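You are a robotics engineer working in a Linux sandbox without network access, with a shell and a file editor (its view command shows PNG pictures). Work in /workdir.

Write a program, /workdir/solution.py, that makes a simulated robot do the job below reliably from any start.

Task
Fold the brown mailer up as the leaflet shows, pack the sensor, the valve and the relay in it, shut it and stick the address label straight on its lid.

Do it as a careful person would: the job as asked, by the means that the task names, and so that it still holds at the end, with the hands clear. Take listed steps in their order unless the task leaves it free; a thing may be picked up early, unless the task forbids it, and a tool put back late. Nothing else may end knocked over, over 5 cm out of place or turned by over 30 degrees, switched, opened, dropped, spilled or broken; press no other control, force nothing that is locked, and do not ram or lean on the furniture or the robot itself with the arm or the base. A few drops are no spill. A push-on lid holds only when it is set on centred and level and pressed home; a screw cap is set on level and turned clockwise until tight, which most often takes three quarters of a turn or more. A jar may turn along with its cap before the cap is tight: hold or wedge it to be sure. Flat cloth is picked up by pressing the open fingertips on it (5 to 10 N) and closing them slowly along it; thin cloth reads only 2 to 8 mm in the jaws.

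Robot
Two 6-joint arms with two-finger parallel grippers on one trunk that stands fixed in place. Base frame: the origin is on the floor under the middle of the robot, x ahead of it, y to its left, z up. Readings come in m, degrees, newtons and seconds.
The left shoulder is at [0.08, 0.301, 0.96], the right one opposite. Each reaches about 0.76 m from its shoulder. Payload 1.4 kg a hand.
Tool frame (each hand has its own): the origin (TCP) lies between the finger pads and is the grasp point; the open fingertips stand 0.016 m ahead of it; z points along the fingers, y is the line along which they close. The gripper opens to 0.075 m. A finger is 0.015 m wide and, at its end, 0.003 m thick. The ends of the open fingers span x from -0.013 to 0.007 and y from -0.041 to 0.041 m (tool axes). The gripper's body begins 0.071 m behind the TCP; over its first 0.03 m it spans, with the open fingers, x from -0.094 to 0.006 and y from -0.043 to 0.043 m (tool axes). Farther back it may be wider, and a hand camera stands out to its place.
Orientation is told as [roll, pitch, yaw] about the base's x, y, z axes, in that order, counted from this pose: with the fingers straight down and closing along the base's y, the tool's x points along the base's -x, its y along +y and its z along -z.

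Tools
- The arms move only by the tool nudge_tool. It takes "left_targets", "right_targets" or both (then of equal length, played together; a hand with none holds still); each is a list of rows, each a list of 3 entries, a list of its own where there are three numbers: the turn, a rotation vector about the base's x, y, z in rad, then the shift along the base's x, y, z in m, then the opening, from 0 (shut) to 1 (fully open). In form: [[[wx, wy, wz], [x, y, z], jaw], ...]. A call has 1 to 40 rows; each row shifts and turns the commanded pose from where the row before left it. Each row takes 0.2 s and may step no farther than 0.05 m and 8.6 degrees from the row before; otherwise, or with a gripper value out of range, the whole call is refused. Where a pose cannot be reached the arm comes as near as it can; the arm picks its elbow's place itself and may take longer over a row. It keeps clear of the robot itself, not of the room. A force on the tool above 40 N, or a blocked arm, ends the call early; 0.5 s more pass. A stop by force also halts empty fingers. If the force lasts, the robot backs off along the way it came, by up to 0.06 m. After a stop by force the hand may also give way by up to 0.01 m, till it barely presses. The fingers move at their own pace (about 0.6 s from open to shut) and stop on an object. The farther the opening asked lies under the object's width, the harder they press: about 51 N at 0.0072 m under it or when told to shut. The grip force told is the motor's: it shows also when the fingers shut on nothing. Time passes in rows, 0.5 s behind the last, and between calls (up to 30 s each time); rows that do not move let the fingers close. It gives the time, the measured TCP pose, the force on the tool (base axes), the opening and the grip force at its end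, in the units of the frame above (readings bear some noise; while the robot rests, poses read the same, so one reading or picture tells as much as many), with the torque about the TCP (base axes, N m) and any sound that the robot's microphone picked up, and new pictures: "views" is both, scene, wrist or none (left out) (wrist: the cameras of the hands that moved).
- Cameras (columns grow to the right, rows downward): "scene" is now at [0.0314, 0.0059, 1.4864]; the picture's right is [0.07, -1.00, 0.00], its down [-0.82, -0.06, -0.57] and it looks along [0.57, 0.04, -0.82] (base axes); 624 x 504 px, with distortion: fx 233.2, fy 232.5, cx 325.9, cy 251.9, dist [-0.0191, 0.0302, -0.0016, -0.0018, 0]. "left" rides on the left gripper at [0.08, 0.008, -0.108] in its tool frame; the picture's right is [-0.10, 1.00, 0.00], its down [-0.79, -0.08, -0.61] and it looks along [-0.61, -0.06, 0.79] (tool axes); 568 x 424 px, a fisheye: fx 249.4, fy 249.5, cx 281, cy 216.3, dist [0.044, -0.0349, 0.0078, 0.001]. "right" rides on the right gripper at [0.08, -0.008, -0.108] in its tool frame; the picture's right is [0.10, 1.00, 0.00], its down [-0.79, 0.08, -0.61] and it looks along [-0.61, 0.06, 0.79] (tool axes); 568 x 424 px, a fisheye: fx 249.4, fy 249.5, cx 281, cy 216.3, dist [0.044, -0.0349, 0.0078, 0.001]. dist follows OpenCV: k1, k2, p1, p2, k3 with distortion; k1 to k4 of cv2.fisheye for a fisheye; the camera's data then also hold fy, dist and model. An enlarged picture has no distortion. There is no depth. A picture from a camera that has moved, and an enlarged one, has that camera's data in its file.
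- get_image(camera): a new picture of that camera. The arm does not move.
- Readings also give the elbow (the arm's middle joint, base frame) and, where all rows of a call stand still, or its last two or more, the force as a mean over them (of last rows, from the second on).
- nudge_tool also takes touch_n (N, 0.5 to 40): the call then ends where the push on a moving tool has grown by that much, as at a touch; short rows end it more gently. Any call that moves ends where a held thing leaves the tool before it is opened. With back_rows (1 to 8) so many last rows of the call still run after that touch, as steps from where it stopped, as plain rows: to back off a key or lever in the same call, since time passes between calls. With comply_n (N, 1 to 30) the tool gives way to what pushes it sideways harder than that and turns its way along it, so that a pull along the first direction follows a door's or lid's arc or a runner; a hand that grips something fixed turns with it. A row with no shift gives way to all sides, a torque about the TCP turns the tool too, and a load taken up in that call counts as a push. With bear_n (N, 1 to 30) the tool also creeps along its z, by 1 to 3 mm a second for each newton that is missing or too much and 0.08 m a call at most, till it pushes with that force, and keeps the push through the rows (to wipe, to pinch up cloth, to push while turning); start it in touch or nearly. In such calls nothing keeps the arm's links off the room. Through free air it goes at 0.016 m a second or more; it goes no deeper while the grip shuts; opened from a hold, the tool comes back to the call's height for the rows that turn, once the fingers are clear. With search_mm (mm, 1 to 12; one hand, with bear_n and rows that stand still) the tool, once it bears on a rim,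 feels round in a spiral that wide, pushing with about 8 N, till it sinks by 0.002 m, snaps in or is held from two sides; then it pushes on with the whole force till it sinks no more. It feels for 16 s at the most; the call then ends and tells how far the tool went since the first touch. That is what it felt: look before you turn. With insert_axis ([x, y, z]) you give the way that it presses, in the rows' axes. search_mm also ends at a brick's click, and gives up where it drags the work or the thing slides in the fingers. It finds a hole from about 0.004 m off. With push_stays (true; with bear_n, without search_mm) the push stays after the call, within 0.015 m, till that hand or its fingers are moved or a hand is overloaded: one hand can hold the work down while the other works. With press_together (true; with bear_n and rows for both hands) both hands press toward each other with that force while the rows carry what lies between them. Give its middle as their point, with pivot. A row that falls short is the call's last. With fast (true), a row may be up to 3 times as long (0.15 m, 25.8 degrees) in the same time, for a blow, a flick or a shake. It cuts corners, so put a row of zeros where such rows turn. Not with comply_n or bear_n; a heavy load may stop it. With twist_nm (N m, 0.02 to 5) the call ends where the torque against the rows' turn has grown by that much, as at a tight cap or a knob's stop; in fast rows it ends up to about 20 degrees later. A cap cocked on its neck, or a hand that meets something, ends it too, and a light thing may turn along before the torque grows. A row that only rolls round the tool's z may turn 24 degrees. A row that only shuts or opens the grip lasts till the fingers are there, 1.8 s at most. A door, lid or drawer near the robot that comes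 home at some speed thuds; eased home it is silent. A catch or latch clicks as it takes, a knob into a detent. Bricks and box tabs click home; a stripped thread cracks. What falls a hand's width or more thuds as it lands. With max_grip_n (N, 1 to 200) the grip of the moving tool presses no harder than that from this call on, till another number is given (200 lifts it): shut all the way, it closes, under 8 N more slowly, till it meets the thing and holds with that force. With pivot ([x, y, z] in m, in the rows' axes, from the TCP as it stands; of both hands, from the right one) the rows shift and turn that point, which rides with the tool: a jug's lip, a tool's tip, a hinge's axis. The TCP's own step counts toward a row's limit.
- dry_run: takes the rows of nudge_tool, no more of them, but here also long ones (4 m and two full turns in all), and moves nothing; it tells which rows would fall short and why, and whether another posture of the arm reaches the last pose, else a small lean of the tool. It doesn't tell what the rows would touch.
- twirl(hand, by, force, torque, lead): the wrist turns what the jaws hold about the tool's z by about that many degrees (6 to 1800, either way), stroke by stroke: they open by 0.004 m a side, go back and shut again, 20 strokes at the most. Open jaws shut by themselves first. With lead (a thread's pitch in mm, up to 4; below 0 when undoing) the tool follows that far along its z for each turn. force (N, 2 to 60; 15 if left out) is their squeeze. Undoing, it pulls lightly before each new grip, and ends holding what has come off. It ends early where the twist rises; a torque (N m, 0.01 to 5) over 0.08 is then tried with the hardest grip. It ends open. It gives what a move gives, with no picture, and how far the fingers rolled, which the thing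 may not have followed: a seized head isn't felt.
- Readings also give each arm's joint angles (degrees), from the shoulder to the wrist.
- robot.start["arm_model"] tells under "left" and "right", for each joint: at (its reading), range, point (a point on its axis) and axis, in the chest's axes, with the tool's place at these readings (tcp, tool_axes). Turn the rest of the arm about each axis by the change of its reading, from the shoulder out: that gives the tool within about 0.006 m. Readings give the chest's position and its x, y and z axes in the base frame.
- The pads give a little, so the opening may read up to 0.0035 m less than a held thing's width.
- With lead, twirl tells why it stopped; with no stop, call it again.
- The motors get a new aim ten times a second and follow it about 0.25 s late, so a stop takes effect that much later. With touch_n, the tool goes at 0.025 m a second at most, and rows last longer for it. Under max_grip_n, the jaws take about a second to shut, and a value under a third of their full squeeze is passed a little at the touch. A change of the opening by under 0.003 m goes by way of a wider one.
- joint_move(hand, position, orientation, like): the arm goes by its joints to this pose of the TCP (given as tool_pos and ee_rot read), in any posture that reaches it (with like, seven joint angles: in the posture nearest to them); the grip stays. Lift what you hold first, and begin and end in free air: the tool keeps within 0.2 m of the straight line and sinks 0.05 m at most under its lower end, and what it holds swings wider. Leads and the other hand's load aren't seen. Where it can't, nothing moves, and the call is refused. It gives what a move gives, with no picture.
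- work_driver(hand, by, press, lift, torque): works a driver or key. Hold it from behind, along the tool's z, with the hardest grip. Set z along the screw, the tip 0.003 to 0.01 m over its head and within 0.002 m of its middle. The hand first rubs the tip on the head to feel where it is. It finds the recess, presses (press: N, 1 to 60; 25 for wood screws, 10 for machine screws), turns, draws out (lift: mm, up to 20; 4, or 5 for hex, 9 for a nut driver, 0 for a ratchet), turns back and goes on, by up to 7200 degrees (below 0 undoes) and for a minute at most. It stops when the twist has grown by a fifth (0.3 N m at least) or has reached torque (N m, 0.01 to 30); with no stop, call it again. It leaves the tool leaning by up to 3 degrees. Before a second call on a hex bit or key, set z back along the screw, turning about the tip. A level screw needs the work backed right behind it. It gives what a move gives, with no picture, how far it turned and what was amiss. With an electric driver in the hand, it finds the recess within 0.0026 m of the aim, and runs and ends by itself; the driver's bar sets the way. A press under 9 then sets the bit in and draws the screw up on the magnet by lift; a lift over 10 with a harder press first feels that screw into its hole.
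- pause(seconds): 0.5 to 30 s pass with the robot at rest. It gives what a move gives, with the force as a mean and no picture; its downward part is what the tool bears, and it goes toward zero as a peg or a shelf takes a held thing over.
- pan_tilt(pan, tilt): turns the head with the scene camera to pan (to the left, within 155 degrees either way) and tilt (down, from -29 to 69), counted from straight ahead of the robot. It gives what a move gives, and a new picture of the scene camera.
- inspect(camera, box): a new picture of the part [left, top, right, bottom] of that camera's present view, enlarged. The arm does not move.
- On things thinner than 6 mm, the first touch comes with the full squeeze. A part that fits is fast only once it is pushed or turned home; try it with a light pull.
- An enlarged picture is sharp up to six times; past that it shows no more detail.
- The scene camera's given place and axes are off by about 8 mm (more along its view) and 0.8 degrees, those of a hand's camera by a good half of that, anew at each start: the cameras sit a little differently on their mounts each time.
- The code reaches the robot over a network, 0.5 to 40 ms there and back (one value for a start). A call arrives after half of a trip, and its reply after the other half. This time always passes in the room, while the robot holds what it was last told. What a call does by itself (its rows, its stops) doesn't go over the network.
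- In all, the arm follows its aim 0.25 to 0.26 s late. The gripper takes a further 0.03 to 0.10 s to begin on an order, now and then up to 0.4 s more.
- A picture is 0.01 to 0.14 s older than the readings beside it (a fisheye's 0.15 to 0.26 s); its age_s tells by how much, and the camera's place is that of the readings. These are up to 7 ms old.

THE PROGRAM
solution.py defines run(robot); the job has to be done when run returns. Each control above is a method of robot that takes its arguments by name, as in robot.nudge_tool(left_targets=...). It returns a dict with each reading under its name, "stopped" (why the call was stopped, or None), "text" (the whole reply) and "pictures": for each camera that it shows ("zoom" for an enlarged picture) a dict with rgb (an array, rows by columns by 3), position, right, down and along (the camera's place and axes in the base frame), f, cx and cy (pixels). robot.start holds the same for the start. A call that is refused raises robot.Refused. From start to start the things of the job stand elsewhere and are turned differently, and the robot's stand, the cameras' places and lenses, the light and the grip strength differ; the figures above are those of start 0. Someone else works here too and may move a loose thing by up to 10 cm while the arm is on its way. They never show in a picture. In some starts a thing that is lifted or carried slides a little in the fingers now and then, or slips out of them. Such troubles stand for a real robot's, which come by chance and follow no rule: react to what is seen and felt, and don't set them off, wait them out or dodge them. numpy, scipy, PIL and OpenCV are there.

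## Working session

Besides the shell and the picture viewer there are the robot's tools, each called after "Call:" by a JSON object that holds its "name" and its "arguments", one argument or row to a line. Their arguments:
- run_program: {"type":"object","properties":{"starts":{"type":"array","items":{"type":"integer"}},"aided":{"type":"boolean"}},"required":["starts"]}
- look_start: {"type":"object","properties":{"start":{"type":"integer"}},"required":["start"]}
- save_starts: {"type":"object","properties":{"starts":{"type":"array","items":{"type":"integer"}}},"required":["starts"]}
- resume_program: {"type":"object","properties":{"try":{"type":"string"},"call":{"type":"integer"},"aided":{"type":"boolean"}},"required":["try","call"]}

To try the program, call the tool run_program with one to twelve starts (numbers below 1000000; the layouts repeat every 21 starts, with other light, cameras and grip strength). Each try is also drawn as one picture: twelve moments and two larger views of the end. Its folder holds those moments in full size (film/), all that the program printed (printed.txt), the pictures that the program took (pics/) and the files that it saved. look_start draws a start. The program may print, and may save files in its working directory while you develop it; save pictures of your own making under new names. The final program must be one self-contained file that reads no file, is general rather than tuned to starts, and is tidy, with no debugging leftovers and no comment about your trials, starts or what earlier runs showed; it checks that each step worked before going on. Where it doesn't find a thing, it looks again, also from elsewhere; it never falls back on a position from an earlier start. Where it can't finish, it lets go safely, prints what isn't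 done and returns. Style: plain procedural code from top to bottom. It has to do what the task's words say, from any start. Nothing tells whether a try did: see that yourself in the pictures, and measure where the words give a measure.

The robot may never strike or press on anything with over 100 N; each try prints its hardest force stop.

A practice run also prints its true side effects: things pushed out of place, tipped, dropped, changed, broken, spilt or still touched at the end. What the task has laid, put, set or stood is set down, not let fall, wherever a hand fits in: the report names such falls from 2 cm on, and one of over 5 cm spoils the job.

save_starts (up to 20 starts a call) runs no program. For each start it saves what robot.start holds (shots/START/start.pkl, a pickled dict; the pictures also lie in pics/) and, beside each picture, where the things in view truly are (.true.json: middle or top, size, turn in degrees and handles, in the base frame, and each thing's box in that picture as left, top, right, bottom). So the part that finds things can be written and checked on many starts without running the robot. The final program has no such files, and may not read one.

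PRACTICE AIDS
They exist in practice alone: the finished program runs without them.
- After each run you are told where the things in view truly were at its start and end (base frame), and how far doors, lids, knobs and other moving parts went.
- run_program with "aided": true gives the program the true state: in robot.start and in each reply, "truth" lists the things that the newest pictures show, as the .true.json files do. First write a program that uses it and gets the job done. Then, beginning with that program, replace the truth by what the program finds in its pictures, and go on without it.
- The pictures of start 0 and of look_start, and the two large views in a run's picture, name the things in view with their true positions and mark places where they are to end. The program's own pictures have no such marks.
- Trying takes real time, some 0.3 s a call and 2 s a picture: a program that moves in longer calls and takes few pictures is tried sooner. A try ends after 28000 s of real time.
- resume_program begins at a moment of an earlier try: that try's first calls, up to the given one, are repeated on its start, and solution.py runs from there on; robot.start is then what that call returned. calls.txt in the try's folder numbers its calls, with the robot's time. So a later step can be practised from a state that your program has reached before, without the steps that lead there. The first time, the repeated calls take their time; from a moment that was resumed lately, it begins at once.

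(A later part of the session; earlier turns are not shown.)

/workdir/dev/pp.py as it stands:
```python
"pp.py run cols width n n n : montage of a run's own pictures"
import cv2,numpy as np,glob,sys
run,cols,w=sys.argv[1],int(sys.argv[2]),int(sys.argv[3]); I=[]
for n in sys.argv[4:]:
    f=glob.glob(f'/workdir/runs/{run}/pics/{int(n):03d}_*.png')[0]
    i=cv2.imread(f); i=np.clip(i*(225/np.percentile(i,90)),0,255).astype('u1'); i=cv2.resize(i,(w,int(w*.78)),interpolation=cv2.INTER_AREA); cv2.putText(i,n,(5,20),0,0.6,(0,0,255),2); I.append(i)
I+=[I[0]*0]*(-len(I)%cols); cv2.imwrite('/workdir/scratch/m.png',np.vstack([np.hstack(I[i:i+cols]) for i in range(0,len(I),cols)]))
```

```bash
cd /workdir; cat src/g_parts.py; cat src/j_job.py
```

```text
# ---------------------------------------------------------------- the table

def cell(p):
    """The row and column of places in a picture from above."""
    return tuple(np.moveaxis(np.clip((np.asarray(p)[..., :2] - (100, -700)) / 3, 0, (266, 466)).round().astype(int), -1, 0))


def blank_outline(pose):
    return at(pose, np.vstack([points[0][::3] for points, _ in RIMS.values()]))


def spots(places, radius):
    """A picture from above of all that is near some places."""
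    free = np.ones((267, 467), np.uint8)
    free[cell(places)] = 0
    return 3 * cv2.distanceTransform(free, cv2.DIST_L2, 5) < radius


def find_table():
    """The table's front and left edge: the first straight borders outward from the blank."""
    log = np.log(from_above(S['view'], scene_camera(S['view']), S['view']['rgb'][..., 0].astype(np.float32)) + 6)
    log[spots(blank_outline(S['box']), 45)] = np.nan
    row, column = cell(at(S['box'], [0, 50, 0]))

    def border(strip):
        step = strip[2:] - strip[:-2]
        alike = np.maximum((step > 0.055).sum(1), (step < -0.055).sum(1))
        return 3 * np.argmax(np.r_[alike > np.maximum(0.6 * np.isfinite(step).sum(1), 45), True])

    strip = log[:row + 31, max(column - 130, 0):column + 150]
    first = max(row + 15 - border(strip[::-1]) // 3, 0)
    darkening = np.ma.median(np.ma.masked_invalid(strip[2:] - strip[:-2])[first:first + 25], 1)
    S['front'] = 115 + 3 * (first + darkening.argmax())
    first = cell([S['front'] + 30, 0])[0]
    S['edge'] = -700 + 3 * column + border(log[first:first + 150, column:].T)


def on_table(place, inside):
    x, y = place[0] - S['front'], S['edge'] - place[1]
    return (x > inside) & (x < 680) & (y > inside) & (y < 1000 - inside)


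def map_room(parts):
    """How far each place is from the things on the table that are neither the blank nor a part."""
    log = np.log(from_above(S['view'], scene_camera(S['view']), S['view']['rgb'].astype(np.float32).mean(2)) + 6)
    busy = abs(cv2.GaussianBlur(log, (0, 0), 1) - cv2.GaussianBlur(log, (0, 0), 2.5)) > 0.05
    x, y = np.mgrid[100:900:3, -700:700:3]
    busy &= (x > S['front'] + 20) & (y < S['edge'] - 20) & (y > S['edge'] - 970)
    floor = np.mgrid[-230:231:6, -124:300:6].reshape(2, -1).T
    floor = np.c_[floor, 0 * floor[:, 0]][FLAT[floor[:, 1] + 150, floor[:, 0] + 250] > 0]
    busy &= ~spots(at(S['box'], floor), 20) & ~spots([p[:3, 3] for p in parts], 70)
    busy |= np.maximum.accumulate(busy & (x > S['front'] + 460))
    S['room'] = np.minimum(3 * cv2.distanceTransform((~busy).astype(np.uint8), cv2.DIST_L2, 5), 200).round()


# ---------------------------------------------------------------- finding the parts
# A part's own axes: the origin is on the table under the place to grip, x runs along it.

# The height of each part, its width, and its patches from above: colour, middle, length and width.
PARTS = {'valve': (18, 27, [('dark', 28, 28, 26), ('pale', -14, 56, 27)]),
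         'relay': (21, 28, [('orange', -2.5, 30, 28), ('dark', 15, 5, 28)]),
         'sensor': (17, 42, [('blue', 0, 50, 42), ('pale', 0, 37, 22)])}


def colours(pic):
    """How blue, orange, dark and pale each pixel is, from 0 to 1, beside the table round it."""
    log = np.log(cv2.GaussianBlur(pic['rgb'].astype(np.float32), (0, 0), 0.6) + 6)
    grey = (abs(pic['warm']) < 0.1) & (pic['valid'] > 0)
    grey &= log[..., 1] > np.percentile(log[..., 1][grey], 70) - 0.35
    small = cv2.resize(np.dstack([log[..., 1] * grey, grey]).astype(np.float32), None, fx=0.125, fy=0.125, interpolation=cv2.INTER_AREA)
    total, share = np.moveaxis(cv2.resize(cv2.GaussianBlur(small, (0, 0), 4), grey.shape[::-1]), -1, 0)
    light = log[..., 1] - (total + 0.01 * np.median(log[..., 1][grey])) / (share + 0.01)
    redder = log[..., 0] - log[..., 1]
    redder = (redder - np.median(redder[grey])) * pic['valid']
    plain = np.interp(abs(pic['warm']), [0.25, 0.4], [1, 0]) * pic['valid']
    maps = dict(blue=np.interp(pic['warm'], [-0.6, -0.35], [1, 0]) * pic['valid'],
                orange=np.interp(redder, [0.24, 0.31], [0, 1]),
                dark=np.interp(light, [-0.8, -0.5], [1, 0]) * plain, pale=np.interp(light, [-0.2, 0.05], [0, 1]) * plain,
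                light=np.exp(light))
    return {k: m.astype(np.float32) for k, m in maps.items()}


def part_picture(name, yaw, foot):
    """The colours of a part as they show on the plane of its top, where its foot appears shifted; 1.5 mm a pixel."""
    patches = PARTS[name][2]
    picture = np.zeros((81, 81), np.uint8)
    for drop, shown in ((foot, [i for i, p in enumerate(patches) if p[3] > 25]), (0, range(len(patches)))):
        for i in shown:
            _, x, length, width = patches[i]
            top = at(turn(Z, yaw), [(x + a * length / 2, b * width / 2, 0) for a in (1, -1) for b in (1, -1)])[:, :2]
            hull = cv2.convexHull(((np.vstack([top, top + drop])[:, ::-1] / 1.5 + 40) * 8).astype(np.int32))
            cv2.fillConvexPoly(picture, hull, 0 if np.any(drop) and patches[i][0] == 'pale' else i + 1, shift=3)
    return {k: np.isin(picture, [i + 1 for i, p in enumerate(patches) if p[0] == k]).astype(np.float32) for k, *_ in patches}


def valve_ports(light, yaw):
    """How well each place of a picture from above shows the valve's row of three dark ports."""
    x, y = np.mgrid[-60:61:1.5, -60:61:1.5]
    u, v = x * cos(yaw) + y * sin(yaw) + 14, y * cos(yaw) - x * sin(yaw)
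    body = ((abs(u) < 24) & (abs(v) < 11)).astype(np.float32)
    ports = np.interp(np.hypot(wrap(u, 16.8), v), [3.5, 6.5], [0, 1])
    ports = (body * (ports - ports[body > 0].mean())).astype(np.float32)
    total, squares, fit = (cv2.matchTemplate(a, b, cv2.TM_CCORR) for a, b in ((light, body), (light ** 2, body), (light, ports)))
    return fit / np.linalg.norm(ports) / np.sqrt((squares - total ** 2 / body.sum()).clip(0) + 2)


def without_fingers(h):
    """A picture of a hand's camera, in which the open fingers do not count."""
    pic = picture(h)
    finger = np.vstack([FINGER_EDGE, [(7, 52, -24), (7, 67, -46), (7, 67, -62), (7, 40, -62), (-96, 40, -62), (-72, 67, -46)]])
    for points in (finger, finger * [1, -1, 1], [(x, y, z) for x in (-96, 7) for y in (-50, 0, 50) for z in (-62, -110)]):
        hull = cv2.convexHull(project(pic, at(inv(S[h]['mount']), points)).astype(np.int32))
        cv2.fillConvexPoly(pic['valid'], hull, 0)
    pic['valid'] = cv2.erode(pic['valid'], np.ones((9, 9), np.uint8))
    return pic


def see_part(name, pic, camera, least, near=None):
    """The pose of a part in a picture, where it fits at least so well; or None."""
    height, _, patches = PARTS[name]
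    maps = colours(pic)
    blots = (from_above(pic, camera, maps[patches[0][0]], height) > 0.5) & on_table(np.mgrid[100:900:3, -700:700:3], 20)
    _, _, boxes, middles = cv2.connectedComponentsWithStats(blots.astype(np.uint8))
    places = [np.array([100 + 3 * i, -700 + 3 * j]) for (*_, area), (j, i) in zip(boxes, middles) if 20 < area < 500]
    if near is not None:
        places = [p for p in places + [near[:2, 3]] if np.linalg.norm(p - near[:2, 3]) < 130]
    found = [(least, None)]
    for place in [np.r_[p, TABLE + height] for p in places]:
        x, y = np.mgrid[-105:106:1.5, -105:106:1.5]
        px = project(pic, at(inv(camera), place + np.stack([x, y, 0 * x], -1)))
        seen = {k: sample(m, px) * on_table((place[0] + x, place[1] + y), -5) for k, m in maps.items()}
        foot = (camera[:2, 3] - place[:2]) * height / (camera[2, 3] - TABLE)

        def fit(yaw):
            score = 0
            for k, shape in part_picture(name, yaw, foot).items():
                weight, rim = (0.4, 0) if k == 'pale' else (1, 4)
                shape = shape - 0.6 * (cv2.dilate(shape, np.ones((2 * rim + 1, 2 * rim + 1))) - shape)
                worth = np.sqrt(shape.clip(0).sum())
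                score = score + np.dstack([cv2.matchTemplate(seen[k], shape, cv2.TM_CCORR) / worth, np.full((61, 61), worth)]) * weight
            score = score[..., 0] / score[..., 1]
            _, best, _, (j, i) = cv2.minMaxLoc(0.35 * score + 0.5 * valve_ports(seen['light'], yaw) if name == 'valve' else score)
            return best, place[0] + 1.5 * (i - 30), place[1] + 1.5 * (j - 30), yaw

        rough = max(fit(yaw) for yaw in range(0, 360, 15))[3]
        best, x, y, yaw = max(fit(rough + d) for d in range(-9, 10, 3))
        debug('part', name, round(best, 2), round(x), round(y), yaw)
        found.append((best, flat_pose(x, y, yaw)))
    return max(found, key=lambda f: f[0])[1]


def find_parts(*names):
    """Finds parts with the scene camera: on the left first, then all over the table with the arms aside."""
    missing = list(names)
    for least in (0.52, 0.4):
        for x, y, half in ((480, 270, 340), (480, 330, 300), (450, 0, 250), (480, -300, 320), (680, 150, 300)):
            pic = enlarged([x, y, TABLE], half)
            for name in list(missing):
                part = see_part(name, pic, scene_camera(pic), least)
                if part is not None:
                    S['parts'][name] = part
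                    missing.remove(name)
            if not missing:
                return
            travel(**{h: [aside(h)] for h in SIDE})
    raise Failed('the %s is not to be seen' % missing[0])


# ---------------------------------------------------------------- carrying the parts

HAND = np.array([(x, y, z) for x in (-96, -45, 7) for y in (-48, 48) for z in (-62, -84)] + [(0, -42, 16), (0, 42, 16)]
                + [(x, 0, -120) for x in (50, 80, 105)] + [(x, y, z) for x in (-80, -10) for y in (-35, 35) for z in (-140, -200, -260)])
GRIP = 13.5  # how high over its foot a part is gripped
SLOTS = {'sensor': (-41, 6, 19), 'valve': (48, 6, -19), 'relay': (7, 6, 0)}  # where each lies in the box, and how the hand leans there


def gripping(pose, slant, up=0, **more):
    """The way of fingers that have a part between them; they slant along its x axis."""
    return aim([0, 0, GRIP + up], [sin(slant), 0, -cos(slant)], Y, [0, 0, 8], frame=pose, **more)


def unhindered(h, ways):
    """Whether a hand passes these ways clear of the standing box, the feeder, the leaflet and what stands beside the table."""
    path = [ways[0]] + [w for a, b in zip(ways, ways[1:]) for w in between(h, a, {**b, 'free': True}, 45)]
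    points = np.vstack([at(w['pose'], HAND) for w in path])
    x, y, z = at(inv(S['box']), points).T
    near_box = (abs(x) < 105) & (abs(y) < 72) & (z < 85) | (abs(x) < 150) & (y > 50) & (y < 110) & (z < 260)
    crowded = (S['room'][cell(points)] < 6) & (z < np.where(points[:, 0] > S['front'] + 480, 300, 90))
    beside = (points[:, 1] > S['edge'] + 20) & (points[:, 0] > S['front'] + 160) & (z < 260)
    return all(leeway(h, w['pose']) > 4 for w in ways) and not np.any(crowded | beside | near_box & (S['folds'].get('back', 0) > 45))


def route_to(goal, slant):
    """The ways that take a held part over its place; into the box they lead over the left wall."""
    if goal[2, 3] < TABLE + 1:
        return [gripping(goal, slant, 60)]
    across = at(inv(S['box']), goal[:3, 3])[0]
    return [gripping(S['box'] @ flat_pose(x, y, 90, 0), slant, 90) for x, y in ((-215, -10), (across, 0))]


def plan_grip(name, goal):
    """The hand, the part's pose as the jaws will turn it, and the slant, with which it can go to a goal; or None."""
    boxed = goal[2, 3] > TABLE + 1
    options = [(abs(skew) + abs(slant - (35 if boxed else 15)) / 2 + 25 * (spin % 180 > 0) + 60 * (h == 'right'), h, spin + skew, slant)
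               for h in (['left'] if boxed else SIDE) for spin in range(0, 360, 90 if name == 'relay' and not boxed else 180)
               for skew in (0, 12, -12, 24, -24) for slant in (range(30, 46, 5) if boxed else range(0, 61, 10))]
    for _, h, spin, slant in sorted(options):
        part = S['parts'][name] @ turn(Z, spin)
        ways = [ready(h), gripping(part, slant, 60), gripping(part, slant), gripping(part, slant, 60)] + route_to(goal, slant)[:1]
        if unhindered(h, ways + [gripping(goal, slant)] * (not boxed)):
            return h, part, slant


def drag_part(name, goal):
    """Drags a part that cannot be gripped toward a goal, with shut fingers hooked over its far edge or else on its top."""
    part, (height, _, patches) = S['parts'][name], PARTS[name]
    toward = unit((goal - part)[:3, 3] * [1, 1, 0])
    u, v, _ = -toward @ part[:3, :3]
    edge = max(x * u + (length * abs(u) + width * abs(v)) / 2 for _, x, length, width in patches)
    far = np.clip(np.linalg.norm((goal - part)[:2, 3]), 40, 110) + 10
    stroke = ((50, 80, 0), (0, 20, 0), (0, -5, 0), (0, -5, 1.5), (5, -5, 1.5), (far, -5, 1.5), (far - 5, 10, 0), (far, 60, 0))
    radial = np.degrees(np.arctan2(part[1, 3] - 300, part[0, 3] - 60))
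    for behind, swing, slant, roll in itertools.product((edge + 12, edge + 7, edge + 2, edge / 2), (0, -25, 25, -50, 50),
                                                        (30, 40, 50, 55, 60), (0, 60, -60, 80, -80)):
        frame = flat_pose(*(part[:3, 3] - behind * toward)[:2], radial + swing)
        fingers, pull = np.array([sin(slant), 0, -cos(slant)]), frame[:3, :3].T @ toward
        ways = [aim(along * pull + (height + up) * Z, fingers, at(turn(fingers, roll), Y), [6 * cos(roll), 0, 16],
                    force * (0.5 * pull * (along > 0) - Z), frame, jaw=0)
                for along, up, force in stroke]
        if all(leeway('left', w['pose']) > 4 for w in ways[1:3]) and unhindered('left', [ready('left')] + ways):
            debug('drag', round(edge), round(behind), swing, slant, roll)
            travel(left=[ready('left')] + ways[:1])
            approach('left', [shifted(ways[1], 15 * Z), ways[1]])
            move(step=10, left=ways[2:4])
            rep('left')
            move(step=10, left=ways[4:])
            travel(left=[ready('left')])
            return
    raise Failed('the %s is out of reach' % name)


def come_over(name, goal):
    """Brings a hand over a part and follows the part if it has moved; returns the grip, or None where there is none."""
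    for _ in range(3):
        plan = plan_grip(name, goal)
        if plan is None:
            return None
        h, part, slant = plan
        debug('carry', name, h, slant, round(heading(part)))
        travel(**{h: [ready(h), gripping(part, slant, 60, jaw=OPEN)]})
        seen = see_part(name, without_fingers(h), hand_camera(h), 0.39, part)
        debug('seen', None if seen is None else ((inv(S['parts'][name]) @ seen)[:2, 3], round(wrap(heading(seen) - heading(S['parts'][name]), 180))))
        near = seen is not None and np.linalg.norm((seen - part)[:2, 3]) < 15
        if near and abs(wrap(heading(seen) - heading(S['parts'][name]), 180)) < 25:
            return h, shift(*(seen - part)[:2, 3], 0) @ part, slant
        travel(**{h: [ready(h), parked(h)]})
        find_parts(name)
    plan = plan_grip(name, goal)
    if plan is not None:
        travel(**{plan[0]: [ready(plan[0]), gripping(*plan[1:], 60, jaw=OPEN)]})
< truncated lines 261-353 >
... S['box'] @ flat_pose(x, y, 90, CARD + PARTS[name][1] * abs(sin(lean)) / 2) @ turn(X, lean, GRIP * Z)
        if plan_grip(name, goal) is None:
            put_aside(name, spots(area(S['box'], 170, -130, 400), 60))
            done = False
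        else:
            done = carry(name, goal)
        check(5, lid=4)
        pic = enlarged(at(S['box'], [0, 0, 20]), 200)
        part = see_part(name, pic, scene_camera(pic), 0.4, goal)
        debug('packed', name, done, None if part is None else (at(inv(S['box']), part[:3, 3])[:2], round(heading(inv(S['box']) @ part))), parts_truth())
        if done and part is not None and in_box(part):
            S['parts'][name] = part
            return
    raise Failed('the %s cannot be packed' % name)


# ---------------------------------------------------------------- bringing the blank into place

MIDDLE = shift(0, 35, 0)  # the point round which it is turned


def area(pose, half, near, far):
    """Points all over an oblong before the mailer's pose."""
    return at(pose, [(x, y, 0) for x in np.linspace(-half, half, half // 6) for y in np.linspace(near, far, (far - near) // 12)])


def crowding(points, wanted):
    return np.sum((wanted - S['room'][cell(points)]).clip(0) ** 2, -1) / wanted ** 2


def walls_pose(pose):
    """Where the side walls are rolled: as near as the trunk and the table's edge allow."""
    return flat_pose(max(380, S['front'] + 68), pose[1, 3], -90)


def work_pose():
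    """Where the blank can be folded with room for the hands, and with the fewest parts in the way."""
    def cost(pose):
        x, y = pose[:2, 3]
        hands = np.vstack([area(pose, 320, -55, 85), area(pose, 190, -85, 200)])
        beyond = max(np.hypot(walls_pose(pose)[0, 3] + 40, 210 - abs(y)) - 478, 0)  # the nearer arm has to reach a back ear
        return (30 * crowding(hands, 10) + 10 * crowding(blank_outline(pose), 10) + abs(y) + 3 * max(y + 400 - S['edge'], 0)
                + 5 * beyond - x)

    return min((flat_pose(max(x, S['front'] + 100), y, -90) for x in (383, 389, 395) for y in range(-100, 141, 10)), key=cost)


def swept_by(route):
    """The blank's outline at the stations of a route of (x, y, yaw) of its middle."""
    stations = np.vstack([np.linspace(a, b, 10) for a, b in zip(route, route[1:])])
    outline = blank_outline(inv(MIDDLE))[::2, :2] @ [1, 1j]
    points = outline * np.exp(1j * np.radians(stations[:, 2:])) + (stations[:, :2] @ [1, 1j])[:, None]
    return np.stack([points.real, points.imag], -1)


def station(pose):
    return np.array([*(pose @ MIDDLE)[:2, 3], heading(pose)])


def plan_route(goal):
    """The route to a pose that keeps the blank off the feeder and the leaflet, straight or by way of a place to turn."""
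    def cost(route):
        swept = swept_by(route)
        left = max(swept[..., 1].max() + 150 - S['edge'], 0)
        return 5 * crowding(swept, 18).max() + left / 10 + len(route) + abs(np.diff(route, axis=0)).sum() / 100

    a, b = station(S['box']), station(goal)
    short = wrap(b[2] - a[2])
    routes = []
    for spin in [short] + [short - 360 * np.sign(short)] * bool(abs(short) > 100):
        end = np.r_[b[:2], a[2] + spin]
        routes += [np.array([a, end])] + [np.array([a] + [(x, y, a[2] + t * spin) for t in turns] + [end])
                                         for x in range(int(b[0]) - 30, int(b[0]) + 60, 30) for y in range(-120, 151, 30)
                                         for turns in ([0], [0.5], [1], [0, 1])]
    return min(routes, key=cost)


def solid_spot(point):
    """The nearest place on the flat blank that is clear of its edges, creases and slots."""
    plain = cv2.dilate(FLAT, np.ones((33, 39))) == cv2.erode(FLAT, np.ones((33, 39)))
    places = np.argwhere(plain & (FLAT > 0))[:, ::-1] - (250, 150)
    return places[np.linalg.norm(places - point[:2], axis=1).argmin()]


def slide(goal):
    """Drags the blank toward (x, y, yaw) with the shut fingers of both hands, turning it by 50 degrees at the most."""
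    start = station(S['box'])
    spin = wrap(goal[2] - start[2])
    path = np.r_[goal[:2] - start[:2], spin] / (abs(spin) // 50 + 1)

    def pressing(h, t, down, drag=0):
        s = SIDE[h]
        spot = solid_spot(at(MIDDLE @ turn(Z, -start[2] - 0.5 * path[2]), [0, 100 * s, 0]))
        places = [at(flat_pose(*(start + u * path)) @ inv(MIDDLE), [*spot, CARD + 1]) for u in (t, t + 0.01)]
        radial = (places[0] - [60, 300 * s, 0]) * [1, 1, 0]
        fingers = unit(radial) * np.clip((np.linalg.norm(radial) - 420) / 250, 0, 0.8) - Z
        return aim(places[0], fingers, at(turn(Z, (t - 0.5) * path[2]), Y), frame=np.eye(4), jaw=0,
                   force=down * (drag * unit(places[1] - places[0]) - Z))

    travel(**{h: [shifted(pressing(h, 0, 0), 90 * Z, jaw=0), shifted(pressing(h, 0, 0), 20 * Z)] for h in SIDE})
    move(step=8, **{h: [pressing(h, 0, 0), pressing(h, 0, 7)] for h in SIDE})
    move(step=15, rest=1, **{h: [pressing(h, t, 7, 0.55) for t in np.linspace(0, 1, 6)] for h in SIDE})
    lift(left=0, right=0)
    S['box'] = flat_pose(*(start + path)) @ inv(MIDDLE)
    park()
    look(moved=25, half=330)


def slide_to(stop, slack):
    for _ in range(11):
        off = stop - station(S['box'])
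        if max(np.linalg.norm(off[:2]) / 12, abs(wrap(off[2])) / 3.5) < slack:
            return
        slide(stop)
    raise Failed('the blank does not slide into place')


def place_blank():
    """Clears the parts away and slides the blank to where it is to be folded."""
    goal = S['place'] = work_pose()
    route = plan_route(goal)
    debug('route', route)
    later = S['later'] = shutting_pose(goal)
    hands = np.vstack([area(goal, 285, -45, 20), area(goal, 170, -130, 125), area(later, 165, -130, 400), blank_outline(goal)])
    clear_away(spots(swept_by(route), 55) | spots(hands, 50))
    for stop in route[1:-1]:
        slide_to(stop, 2)
    slide_to(route[-1], 1)


def shutting_pose(pose):
    """Where the box is packed and shut."""
    x = max(418, S['front'] + 72)
    liked = np.interp(pose[1, 3], [20, 60], [-30, 10])
    y = min(range(-100, 141, 10), key=lambda y: 30 * crowding(area(flat_pose(x, y, -90), 125, -85, 85), 10) + abs(y - liked))
    return flat_pose(x, y, -90)


def drag_box(goal, slack=1):
    """Takes the box to a pose by its front wall."""
    for _ in range(3):
        if max(np.linalg.norm((goal - S['box'])[:2, 3]) / 10, abs(wrap(heading(goal) - heading(S['box']))) / 2.5) < slack:
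            return
        h = 'left' if S['box'][1, 3] > 60 else 'right'
        hold = on_front_wall(h, 0)
        travel(**{h: [idle(hold, 90, jaw=36), idle(hold, 45)]})
        settle(h, close=3, tries=2)
        move(step=12, **{h: [hold] + [{**hold, 'jaw': 0}] * 4})
        pull = 0.6 * unit((goal - S['box'])[:3, 3])
        S['box'] = goal
        move(step=10, rest=1, **{h: [{**on_front_wall(h, 0), 'force': pull}]})
        lift(90, **{h: 36})
        park()
        look(moved=8, unsure={'lid': 4})


def on_front_wall(h, down):
    return aim([-30 * SIDE[h], -61, 42], [0.45 * SIDE[h], 0, -1], SIDE[h] * Y, force=-down * Z)


# ---------------------------------------------------------------- the job

def survey():
    travel(**{h: [aside(h)] for h in SIDE})
    calibrate(*find_mailer())
    S['view'] = picture('scene')
    look(moved=3, half=330)
    find_table()
    S['parts'] = {}
    find_parts(*PARTS)
    map_room(S['parts'].values())


def fold_back_ear(h):
    name = 'back_ear' + LETTER[h]
    for _ in range(4):
        if fold(name) < 75:
            crease_back_ear(h)
            check(**{name: 30})
    require(fold(name) >= 75, 'a back ear does not stay up')


def fold_front_wall():
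    if fold('front') < 6:
        start_front_crease()
        check(front=4)
        require(fold('front') > 5, 'the front wall does not stay off the table')
    for _ in range(2):
        if fold('front') < 60 or see_front_wall() < 82:
            crease_front()
            check(front=8, front_earL=15, front_earR=15)
            require(see_front_wall() > 30, 'the finger has missed the front wall')
    require(fold('front') > 72, 'the front wall does not stay up')


def fold_front_ears(*sides):
    for h in 2 * sides:
        if see_front_ear(h) < 85:
            crease_front_ear(h)
            check(front=3)
    require(min(map(see_front_ear, sides)) >= 82, 'a front ear does not stay in')


def first_hand():
    return 'right' if S['place'][1, 3] > 0 else 'left'


def raise_first_flap():
    h = first_hand()
    S['place'] = walls_pose(S['place'])
    if fold('outer' + LETTER[h]) <= 28:
        drag_box(S['place'], 1.3)
        crease_side(h)
        lift(**{h: OPEN, OTHER[h]: 36})
        check(**{'outer' + LETTER[h]: 18})
    require(fold('outer' + LETTER[h]) > 28, 'a side flap does not stay up')
    fold_front_ears(OTHER[h])


def fold_side(first):
    h = first_hand() if first else OTHER[first_hand()]
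    if fold('top' + LETTER[h]) == 0:
        if first:
            hold = raise_back(OTHER[h])
        else:
            hold = crease_side(h)
            look(moved=5, unsure={'outer' + LETTER[h]: 18}, needed=False)
            require(fold('outer' + LETTER[h]) > 28, 'a side flap does not stay up')
        S['clicks'] = 0
        roll_side(h, hold)
    check(10, back=4, lid=3)
    if S['clicks'] < 2 and not flap_shows(h):
        press_side(h)
        check(back=3, lid=3)
    require(not flap_shows(h), 'a side wall does not stay down')


def place_box():
    S['place'] = S['later']
    drag_box(S['place'])


def fold_wings():
    turn_wings()
    check(10, lid=4, wingL=15, wingR=15)
    require(min(fold('wingL'), fold('wingR')) > 35, 'a wing does not stay in')


def square_wings():
    for h in 2 * list(SIDE):
        if fold('wing' + LETTER[h]) < 83:
            flatten_wing(h)
            check(10, lid=4, wingL=12, wingR=12)
    require(min(fold('wingL'), fold('wingR')) >= 83, 'a wing does not stay square to the lid')


def fold_tuck():
    hold = hold_rim()
    turn_tuck(hold)
    tip_lid(hold)
    check(12, back=3, lid=6, tuck=6)
    require(fold('tuck') > 35, 'the tuck flap does not stay bent')


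def shut_lid():
    if 38 < lid_angle() < 68:
        raise_lid(hold_rim())
        check(12, lid=10, tuck=10, wingL=12, wingR=12)
    for angle in (52, 58):
        if lid_angle() < 16:
            square_wings()
            tip_lid(hold_rim(), angle)
            check(12, back=3, lid=6, tuck=6)
    require(lid_angle() > 12, 'the lid does not stay tipped')
    hold = hold_rim()
    if lid_angle() < 68:
        view_lid()
        tuck_in(hold)
    else:
        travel(left=[shifted(on_lid(lid_angle(), -10, 0, 66), [-20, 0, 60], jaw=66)])
    press_lid(hold)
    see_lid()
    require(lid_angle() > SHUT, 'the lid does not stay shut')


def square_box():
    if lid_angle() <= SHUT:
        shut_lid()
    squeeze_walls()
    see_lid()
    require(lid_angle() > SHUT, 'the lid has opened')


def stick_label():
    if not S['pinch'] and lid_angle() <= SHUT:
        shut_lid()
    if not S['pinch'] and label_on_lid() is None:
        take_label()
    if S['pinch']:
        lay_label()
    press_label()
    require(lid_angle() > SHUT, 'the lid has opened')


def measure_label():
    label = label_on_lid()
    peek('end', c=(0, 0, 68), half=130); debug(label_truth())
    require(label is not None, 'the label is not to be seen on the lid')
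    off = inv(on_the_lid()) @ label
    print('The label lies %.0f mm and %.1f degrees off its place.' % (np.linalg.norm(off[:2, 3]), abs(heading(off))))
    require(all(abs(off[:2, 3]) < (14, 33)) and abs(heading(off)) < 5, 'the label does not lie straight on the lid')


# Each step: what it does, its function and arguments, and the folds that are unsure when it has failed.
STEPS = (('finding the things', survey, [], []),
         ('placing the blank', place_blank, [], []),
         ('the left back ear', fold_back_ear, ['left'], ['back_earL']),
         ('the front wall', fold_front_wall, [], ['front', 'front_earL', 'front_earR']),
         ('the right back ear', fold_back_ear, ['right'], ['back_earR']),
         ('the front ears', fold_front_ears, ['left', 'right'], []),
         ('the first side flap', raise_first_flap, [], ['outerL', 'outerR']),
         ('the first side wall', fold_side, [True], ['back']),
         ('the second side wall', fold_side, [False], ['back']),
         ('placing the box', place_box, [], []),
         *[('packing the ' + name, pack, [name], []) for name in SLOTS],
         ('placing the packed box', place_box, [], []),
         ('the wings', fold_wings, [], ['lid', 'wingL', 'wingR']),
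         ('squaring the wings', square_wings, [], ['wingL', 'wingR']),
         ('the tuck flap', fold_tuck, [], ['lid', 'tuck']),
         ('shutting the lid', shut_lid, [], []),
         ('squaring the box', square_box, [], []),
         ('sticking the label on', stick_label, [], []),
         ('a straight label', measure_label, [], []))


def withdraw():
    """Puts a carried part back, lets go of the card and parks the hands; the label stays between the fingers."""
    for h in SIDE:
        S[h].update(trim=np.zeros(6), local=np.zeros(6))
        S[h]['way'] = way(tool_pose(h))
    if S['carried'] and gap(S['carried'][0]) > 10:
        h, part, slant = S['carried']
        move(step=15, **{h: [shifted(S[h]['way'], max(0, 100 - where(h)[2]) * Z), gripping(part, slant, 90)]})
        lower(h, part, slant)
    ways = {}
    for h in SIDE:
        w = {**S[h]['way'], 'jaw': 0 if h == 'right' and S['pinch'] else min(gap(h) + 18, OPEN)}
        up = np.clip(220 - where(h)[2], 0, 120)
        ways[h] = [w] * 3 + [backed(w, up / 4), shifted(backed(w, up / 4), [-up / 3 * SIDE[h], 0, up])]
    move(step=15, **ways)
    travel(**{h: [parked(h) | {'jaw': None}] for h in SIDE})


def look_anew(unsure):
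    """Finds the mailer and its unsure folds again, and brings it back to its place."""
    if fold('lid') > 15 and not unsure:
        choose(dict(lid=10, tuck=10), *[dict(lid=lid + 90 - fold('back'), tuck=tuck) for lid, tuck in ((18, 55), (52, 55), (90, 85))])
        see_lid()
    elif 'back' in unsure and fold('topL') + fold('topR') == 0:
        park()
        choose(dict(floor=8, back=15), dict(floor=0), dict(floor=22, back=22))
    elif S['place'] is not None:
        check(15, **dict.fromkeys(unsure, 35))
        if apart(S['box'], S['place']) > 45 and fold('front') > 70:
            drag_box(S['place'])
        elif apart(S['box'], S['place']) > 45 and S['folds']:
            slide_to(station(S['place']), 1)


def attempt(step, arguments, unsure):
    """Does a step, four times at the most; tells whether it worked."""
    for again in (False, True, True, True):
        try:
            if again:
                withdraw()
                look_anew(unsure)
            step(*arguments)
            return True
        except Exception as trouble:
            debug(traceback.format_exc())
            print('Trouble:', trouble)
    return False
```

```bash
cd /workdir; sed -n 258,362p src/g_parts.py; ls runs/085_start21000/pics/*.png | wc -l;  ls runs/085_start21000/pics/*.png | tail -60 | xargs -n1 basename | tr '\n' ' '; wc -l runs/085_start21000/calls.txt
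```

```text
    plan = plan_grip(name, goal)
    if plan is not None:
        travel(**{plan[0]: [ready(plan[0]), gripping(*plan[1:], 60, jaw=OPEN)]})
    return plan


def lower(h, goal, slant):
    """Lowers a held part onto its place, and tries a little to each side where it lands on something."""
    for aside in (0, 7, -7):
        place = goal @ shift(0, aside, 0)
        move(step=12, **{h: [gripping(place, slant, 30)]})
        settle(h, close=3, tries=2)
        move(step=6, **{h: [gripping(place, slant), gripping(place, slant, force=-Z)]})
        rep(h, 'down')
        if miss(h)[2] < 8:
            break
    move(rest=2, **{h: [gripping(place, slant, jaw=gap(h) + 8)]})
    S['carried'] = None
    move(step=12, **{h: [gripping(place, slant, 25)]})


def carry(name, goal):
    """Picks a part up and sets it down at a goal; tells whether it got there."""
    plan = come_over(name, goal)
    if plan is None:
        return False
    h, part, slant = plan
    width = PARTS[name][1]
    move(step=12, **{h: [gripping(part, slant, 30, jaw=width + 30), gripping(part, slant, 12)]})
    settle(h, close=3, tries=1)
    move(step=5, **{h: [gripping(part, slant)]})
    move(rest=3, **{h: [gripping(part, slant, jaw=0)]})
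    S['carried'] = plan
    rep(h, 'grip')
    move(step=15, **{h: [gripping(part, slant, 60)]})
    route = route_to(goal, slant)
    for passed, w in enumerate(route + [None]):
        if gap(h) < 10:
            S['carried'] = None
            travel(**{h: [S[h]['way']] + route[:passed][::-1] + [ready(h)]})
            return False
        if w:
            travel(**{h: [w]})
    lower(h, goal, slant)
    move(step=15, **{h: route[-1:]})
    travel(**{h: route[::-1] + [ready(h)]})
    return True


def free_place(name, taken):
    """A pose near the left arm, away from the places that are taken."""
    others = [p[:3, 3] for other, p in S['parts'].items() if other != name]
    x, y = np.mgrid[100:900:3, -700:700:3]
    free = ~taken & (S['room'] > 70) & (x > S['front'] + 60) & (y < S['edge'] - 55) & (np.hypot(x - 60, y - 300) < 620)
    for p in others:
        free &= np.hypot((x - p[0]) / 105, (y - p[1]) / 85) > 1
    if not free.any():
        raise Failed('there is no room for the %s' % name)
    best = np.argmin(np.where(free, np.hypot(x - 520, y - 330), 1e9))
    return flat_pose(x.flat[best], y.flat[best], 0)


def put_aside(name, taken):
    """Sets a part down near the left arm, or drags it closer where there is no grip for that."""
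    goal = free_place(name, taken)
    if plan_grip(name, goal) is None:
        drag_part(name, goal)
    else:
        carry(name, goal)


def clear_away(taken):
    """Takes the parts off the places that the blank and the hands need."""
    for _ in range(10):
        name = next((name for name, part in S['parts'].items() if taken[cell(part[:3, 3])]), None)
        if name is None:
            return
        put_aside(name, cv2.dilate(taken.astype(np.uint8), np.ones((7, 7))) > 0)
        park()
        find_parts(*PARTS)
    raise Failed('the parts cannot be cleared away')


def in_box(part):
    x, y, _ = at(inv(S['box']), part[:3, 3])
    return abs(x) < 85 and abs(y) < 58


def pack(name):
    """Lays a part in its place in the box."""
    x, y, lean = SLOTS[name]
    for _ in range(6):
        find_parts(name)
        if in_box(S['parts'][name]):
            return
        goal = S['box'] @ flat_pose(x, y, 90, CARD + PARTS[name][1] * abs(sin(lean)) / 2) @ turn(X, lean, GRIP * Z)
        if plan_grip(name, goal) is None:
            put_aside(name, spots(area(S['box'], 170, -130, 400), 60))
            done = False
        else:
            done = carry(name, goal)
        check(5, lid=4)
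        pic = enlarged(at(S['box'], [0, 0, 20]), 200)
        part = see_part(name, pic, scene_camera(pic), 0.4, goal)
        debug('packed', name, done, None if part is None else (at(inv(S['box']), part[:3, 3])[:2], round(heading(inv(S['box']) @ part))), parts_truth())
103
246_left.png 255_zoom.png 271_zoom.png 279_zoom.png 280_zoom.png 282_zoom.png 286_left.png 302_zoom.png 303_zoom.png 304_zoom.png 308_left.png 326_zoom.png 327_zoom.png 328_zoom.png 331_left.png 340_zoom.png 341_zoom.png 342_zoom.png 344_zoom.png 346_zoom.png 348_zoom.png 350_zoom.png 352_zoom.png 354_zoom.png 356_zoom.png 358_zoom.png 360_zoom.png 366_zoom.png 367_zoom.png 369_zoom.png 371_zoom.png 373_zoom.png 375_zoom.png 377_zoom.png 379_zoom.png 381_zoom.png 383_zoom.png 385_zoom.png 390_zoom.png 391_zoom.png 393_zoom.png 395_zoom.png 397_zoom.png 399_zoom.png 401_zoom.png 403_zoom.png 405_zoom.png 407_zoom.png 409_zoom.png 414_zoom.png 415_zoom.png 418_zoom.png 420_zoom.png 422_zoom.png 424_zoom.png 426_zoom.png 428_zoom.png 430_zoom.png 432_zoom.png 434_zoom.png 391 runs/085_start21000/calls.txt
```

View /workdir/runs/085_start21000/film.png

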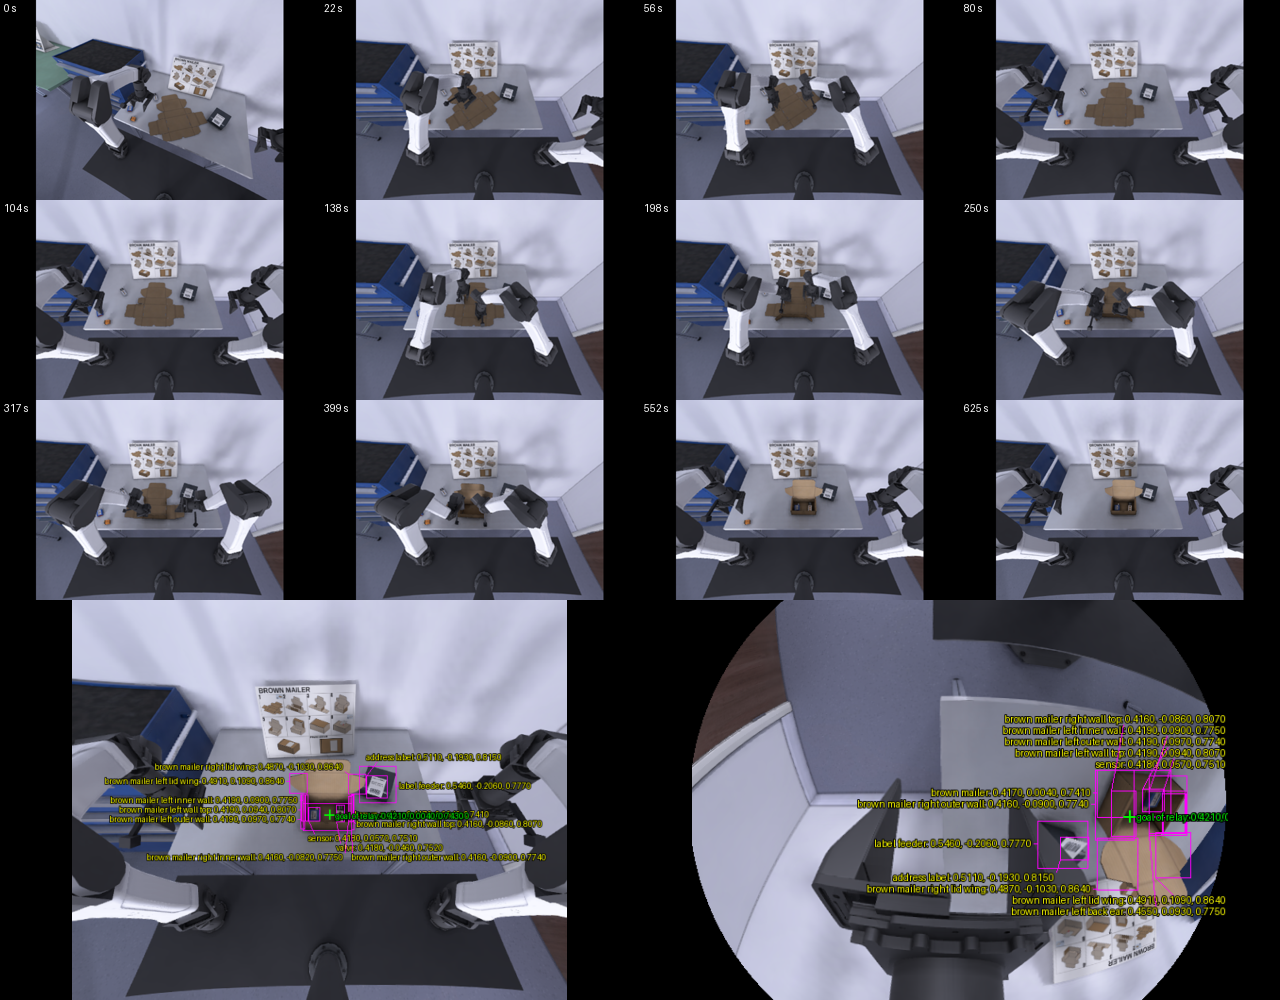

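```bash
cd /workdir; grep -n "" runs/085_start21000/calls.txt | sed -n 1,3p | cut -c1-300; awk 'NR>=300 && NR<=335' runs/085_start21000/calls.txt | cut -c1-260; python3 dev/pp.py 085_start21000 3 480 326 328 331 340 342 344; cat runs/085_start21000/pics/331_left.json | head -c 900; ls runs/085_start21000
```

```text
1:1 2.0 s nudge_tool
2:2 3.3 s pan_tilt
3:3 3.5 s inspect
300 572.9 s inspect
301 573.7 s nudge_tool
302 573.8 s inspect
303 574.6 s nudge_tool
304 574.6 s inspect
305 575.4 s nudge_tool
306 575.4 s inspect
307 576.3 s nudge_tool
308 576.3 s inspect
309 577.2 s nudge_tool
310 577.2 s inspect
311 578.1 s nudge_tool
312 578.1 s inspect
313 578.9 s nudge_tool
314 578.9 s inspect
315 579.7 s nudge_tool
316 579.7 s inspect
317 580.6 s nudge_tool
318 582.1 s nudge_tool
319 583.9 s nudge_tool
320 584.6 s nudge_tool
321 584.6 s inspect
322 584.8 s inspect
323 586.5 s nudge_tool
324 586.5 s inspect
325 587.4 s nudge_tool
326 587.4 s inspect
327 588.2 s nudge_tool
328 588.2 s inspect
329 589.0 s nudge_tool
330 589.0 s inspect
331 589.9 s nudge_tool
332 589.9 s inspect
333 590.7 s nudge_tool
334 590.8 s inspect
335 591.6 s nudge_tool
{"position": [0.2966, 0.2837, 0.8604], "right": [-0.9999, -0.0074, 0.0094], "down": [0.0065, 0.3214, 0.9469], "along": [-0.01, 0.9469, -0.3213], "f": 249.4, "cx": 281.0, "cy": 216.3, "fy": 249.5, "dist": [0.044, -0.0349, 0.0078, 0.001], "model": "fisheye", "age_s": 0.16}calls.txt
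film
film.png
pics
printed.txt
solution.py
```

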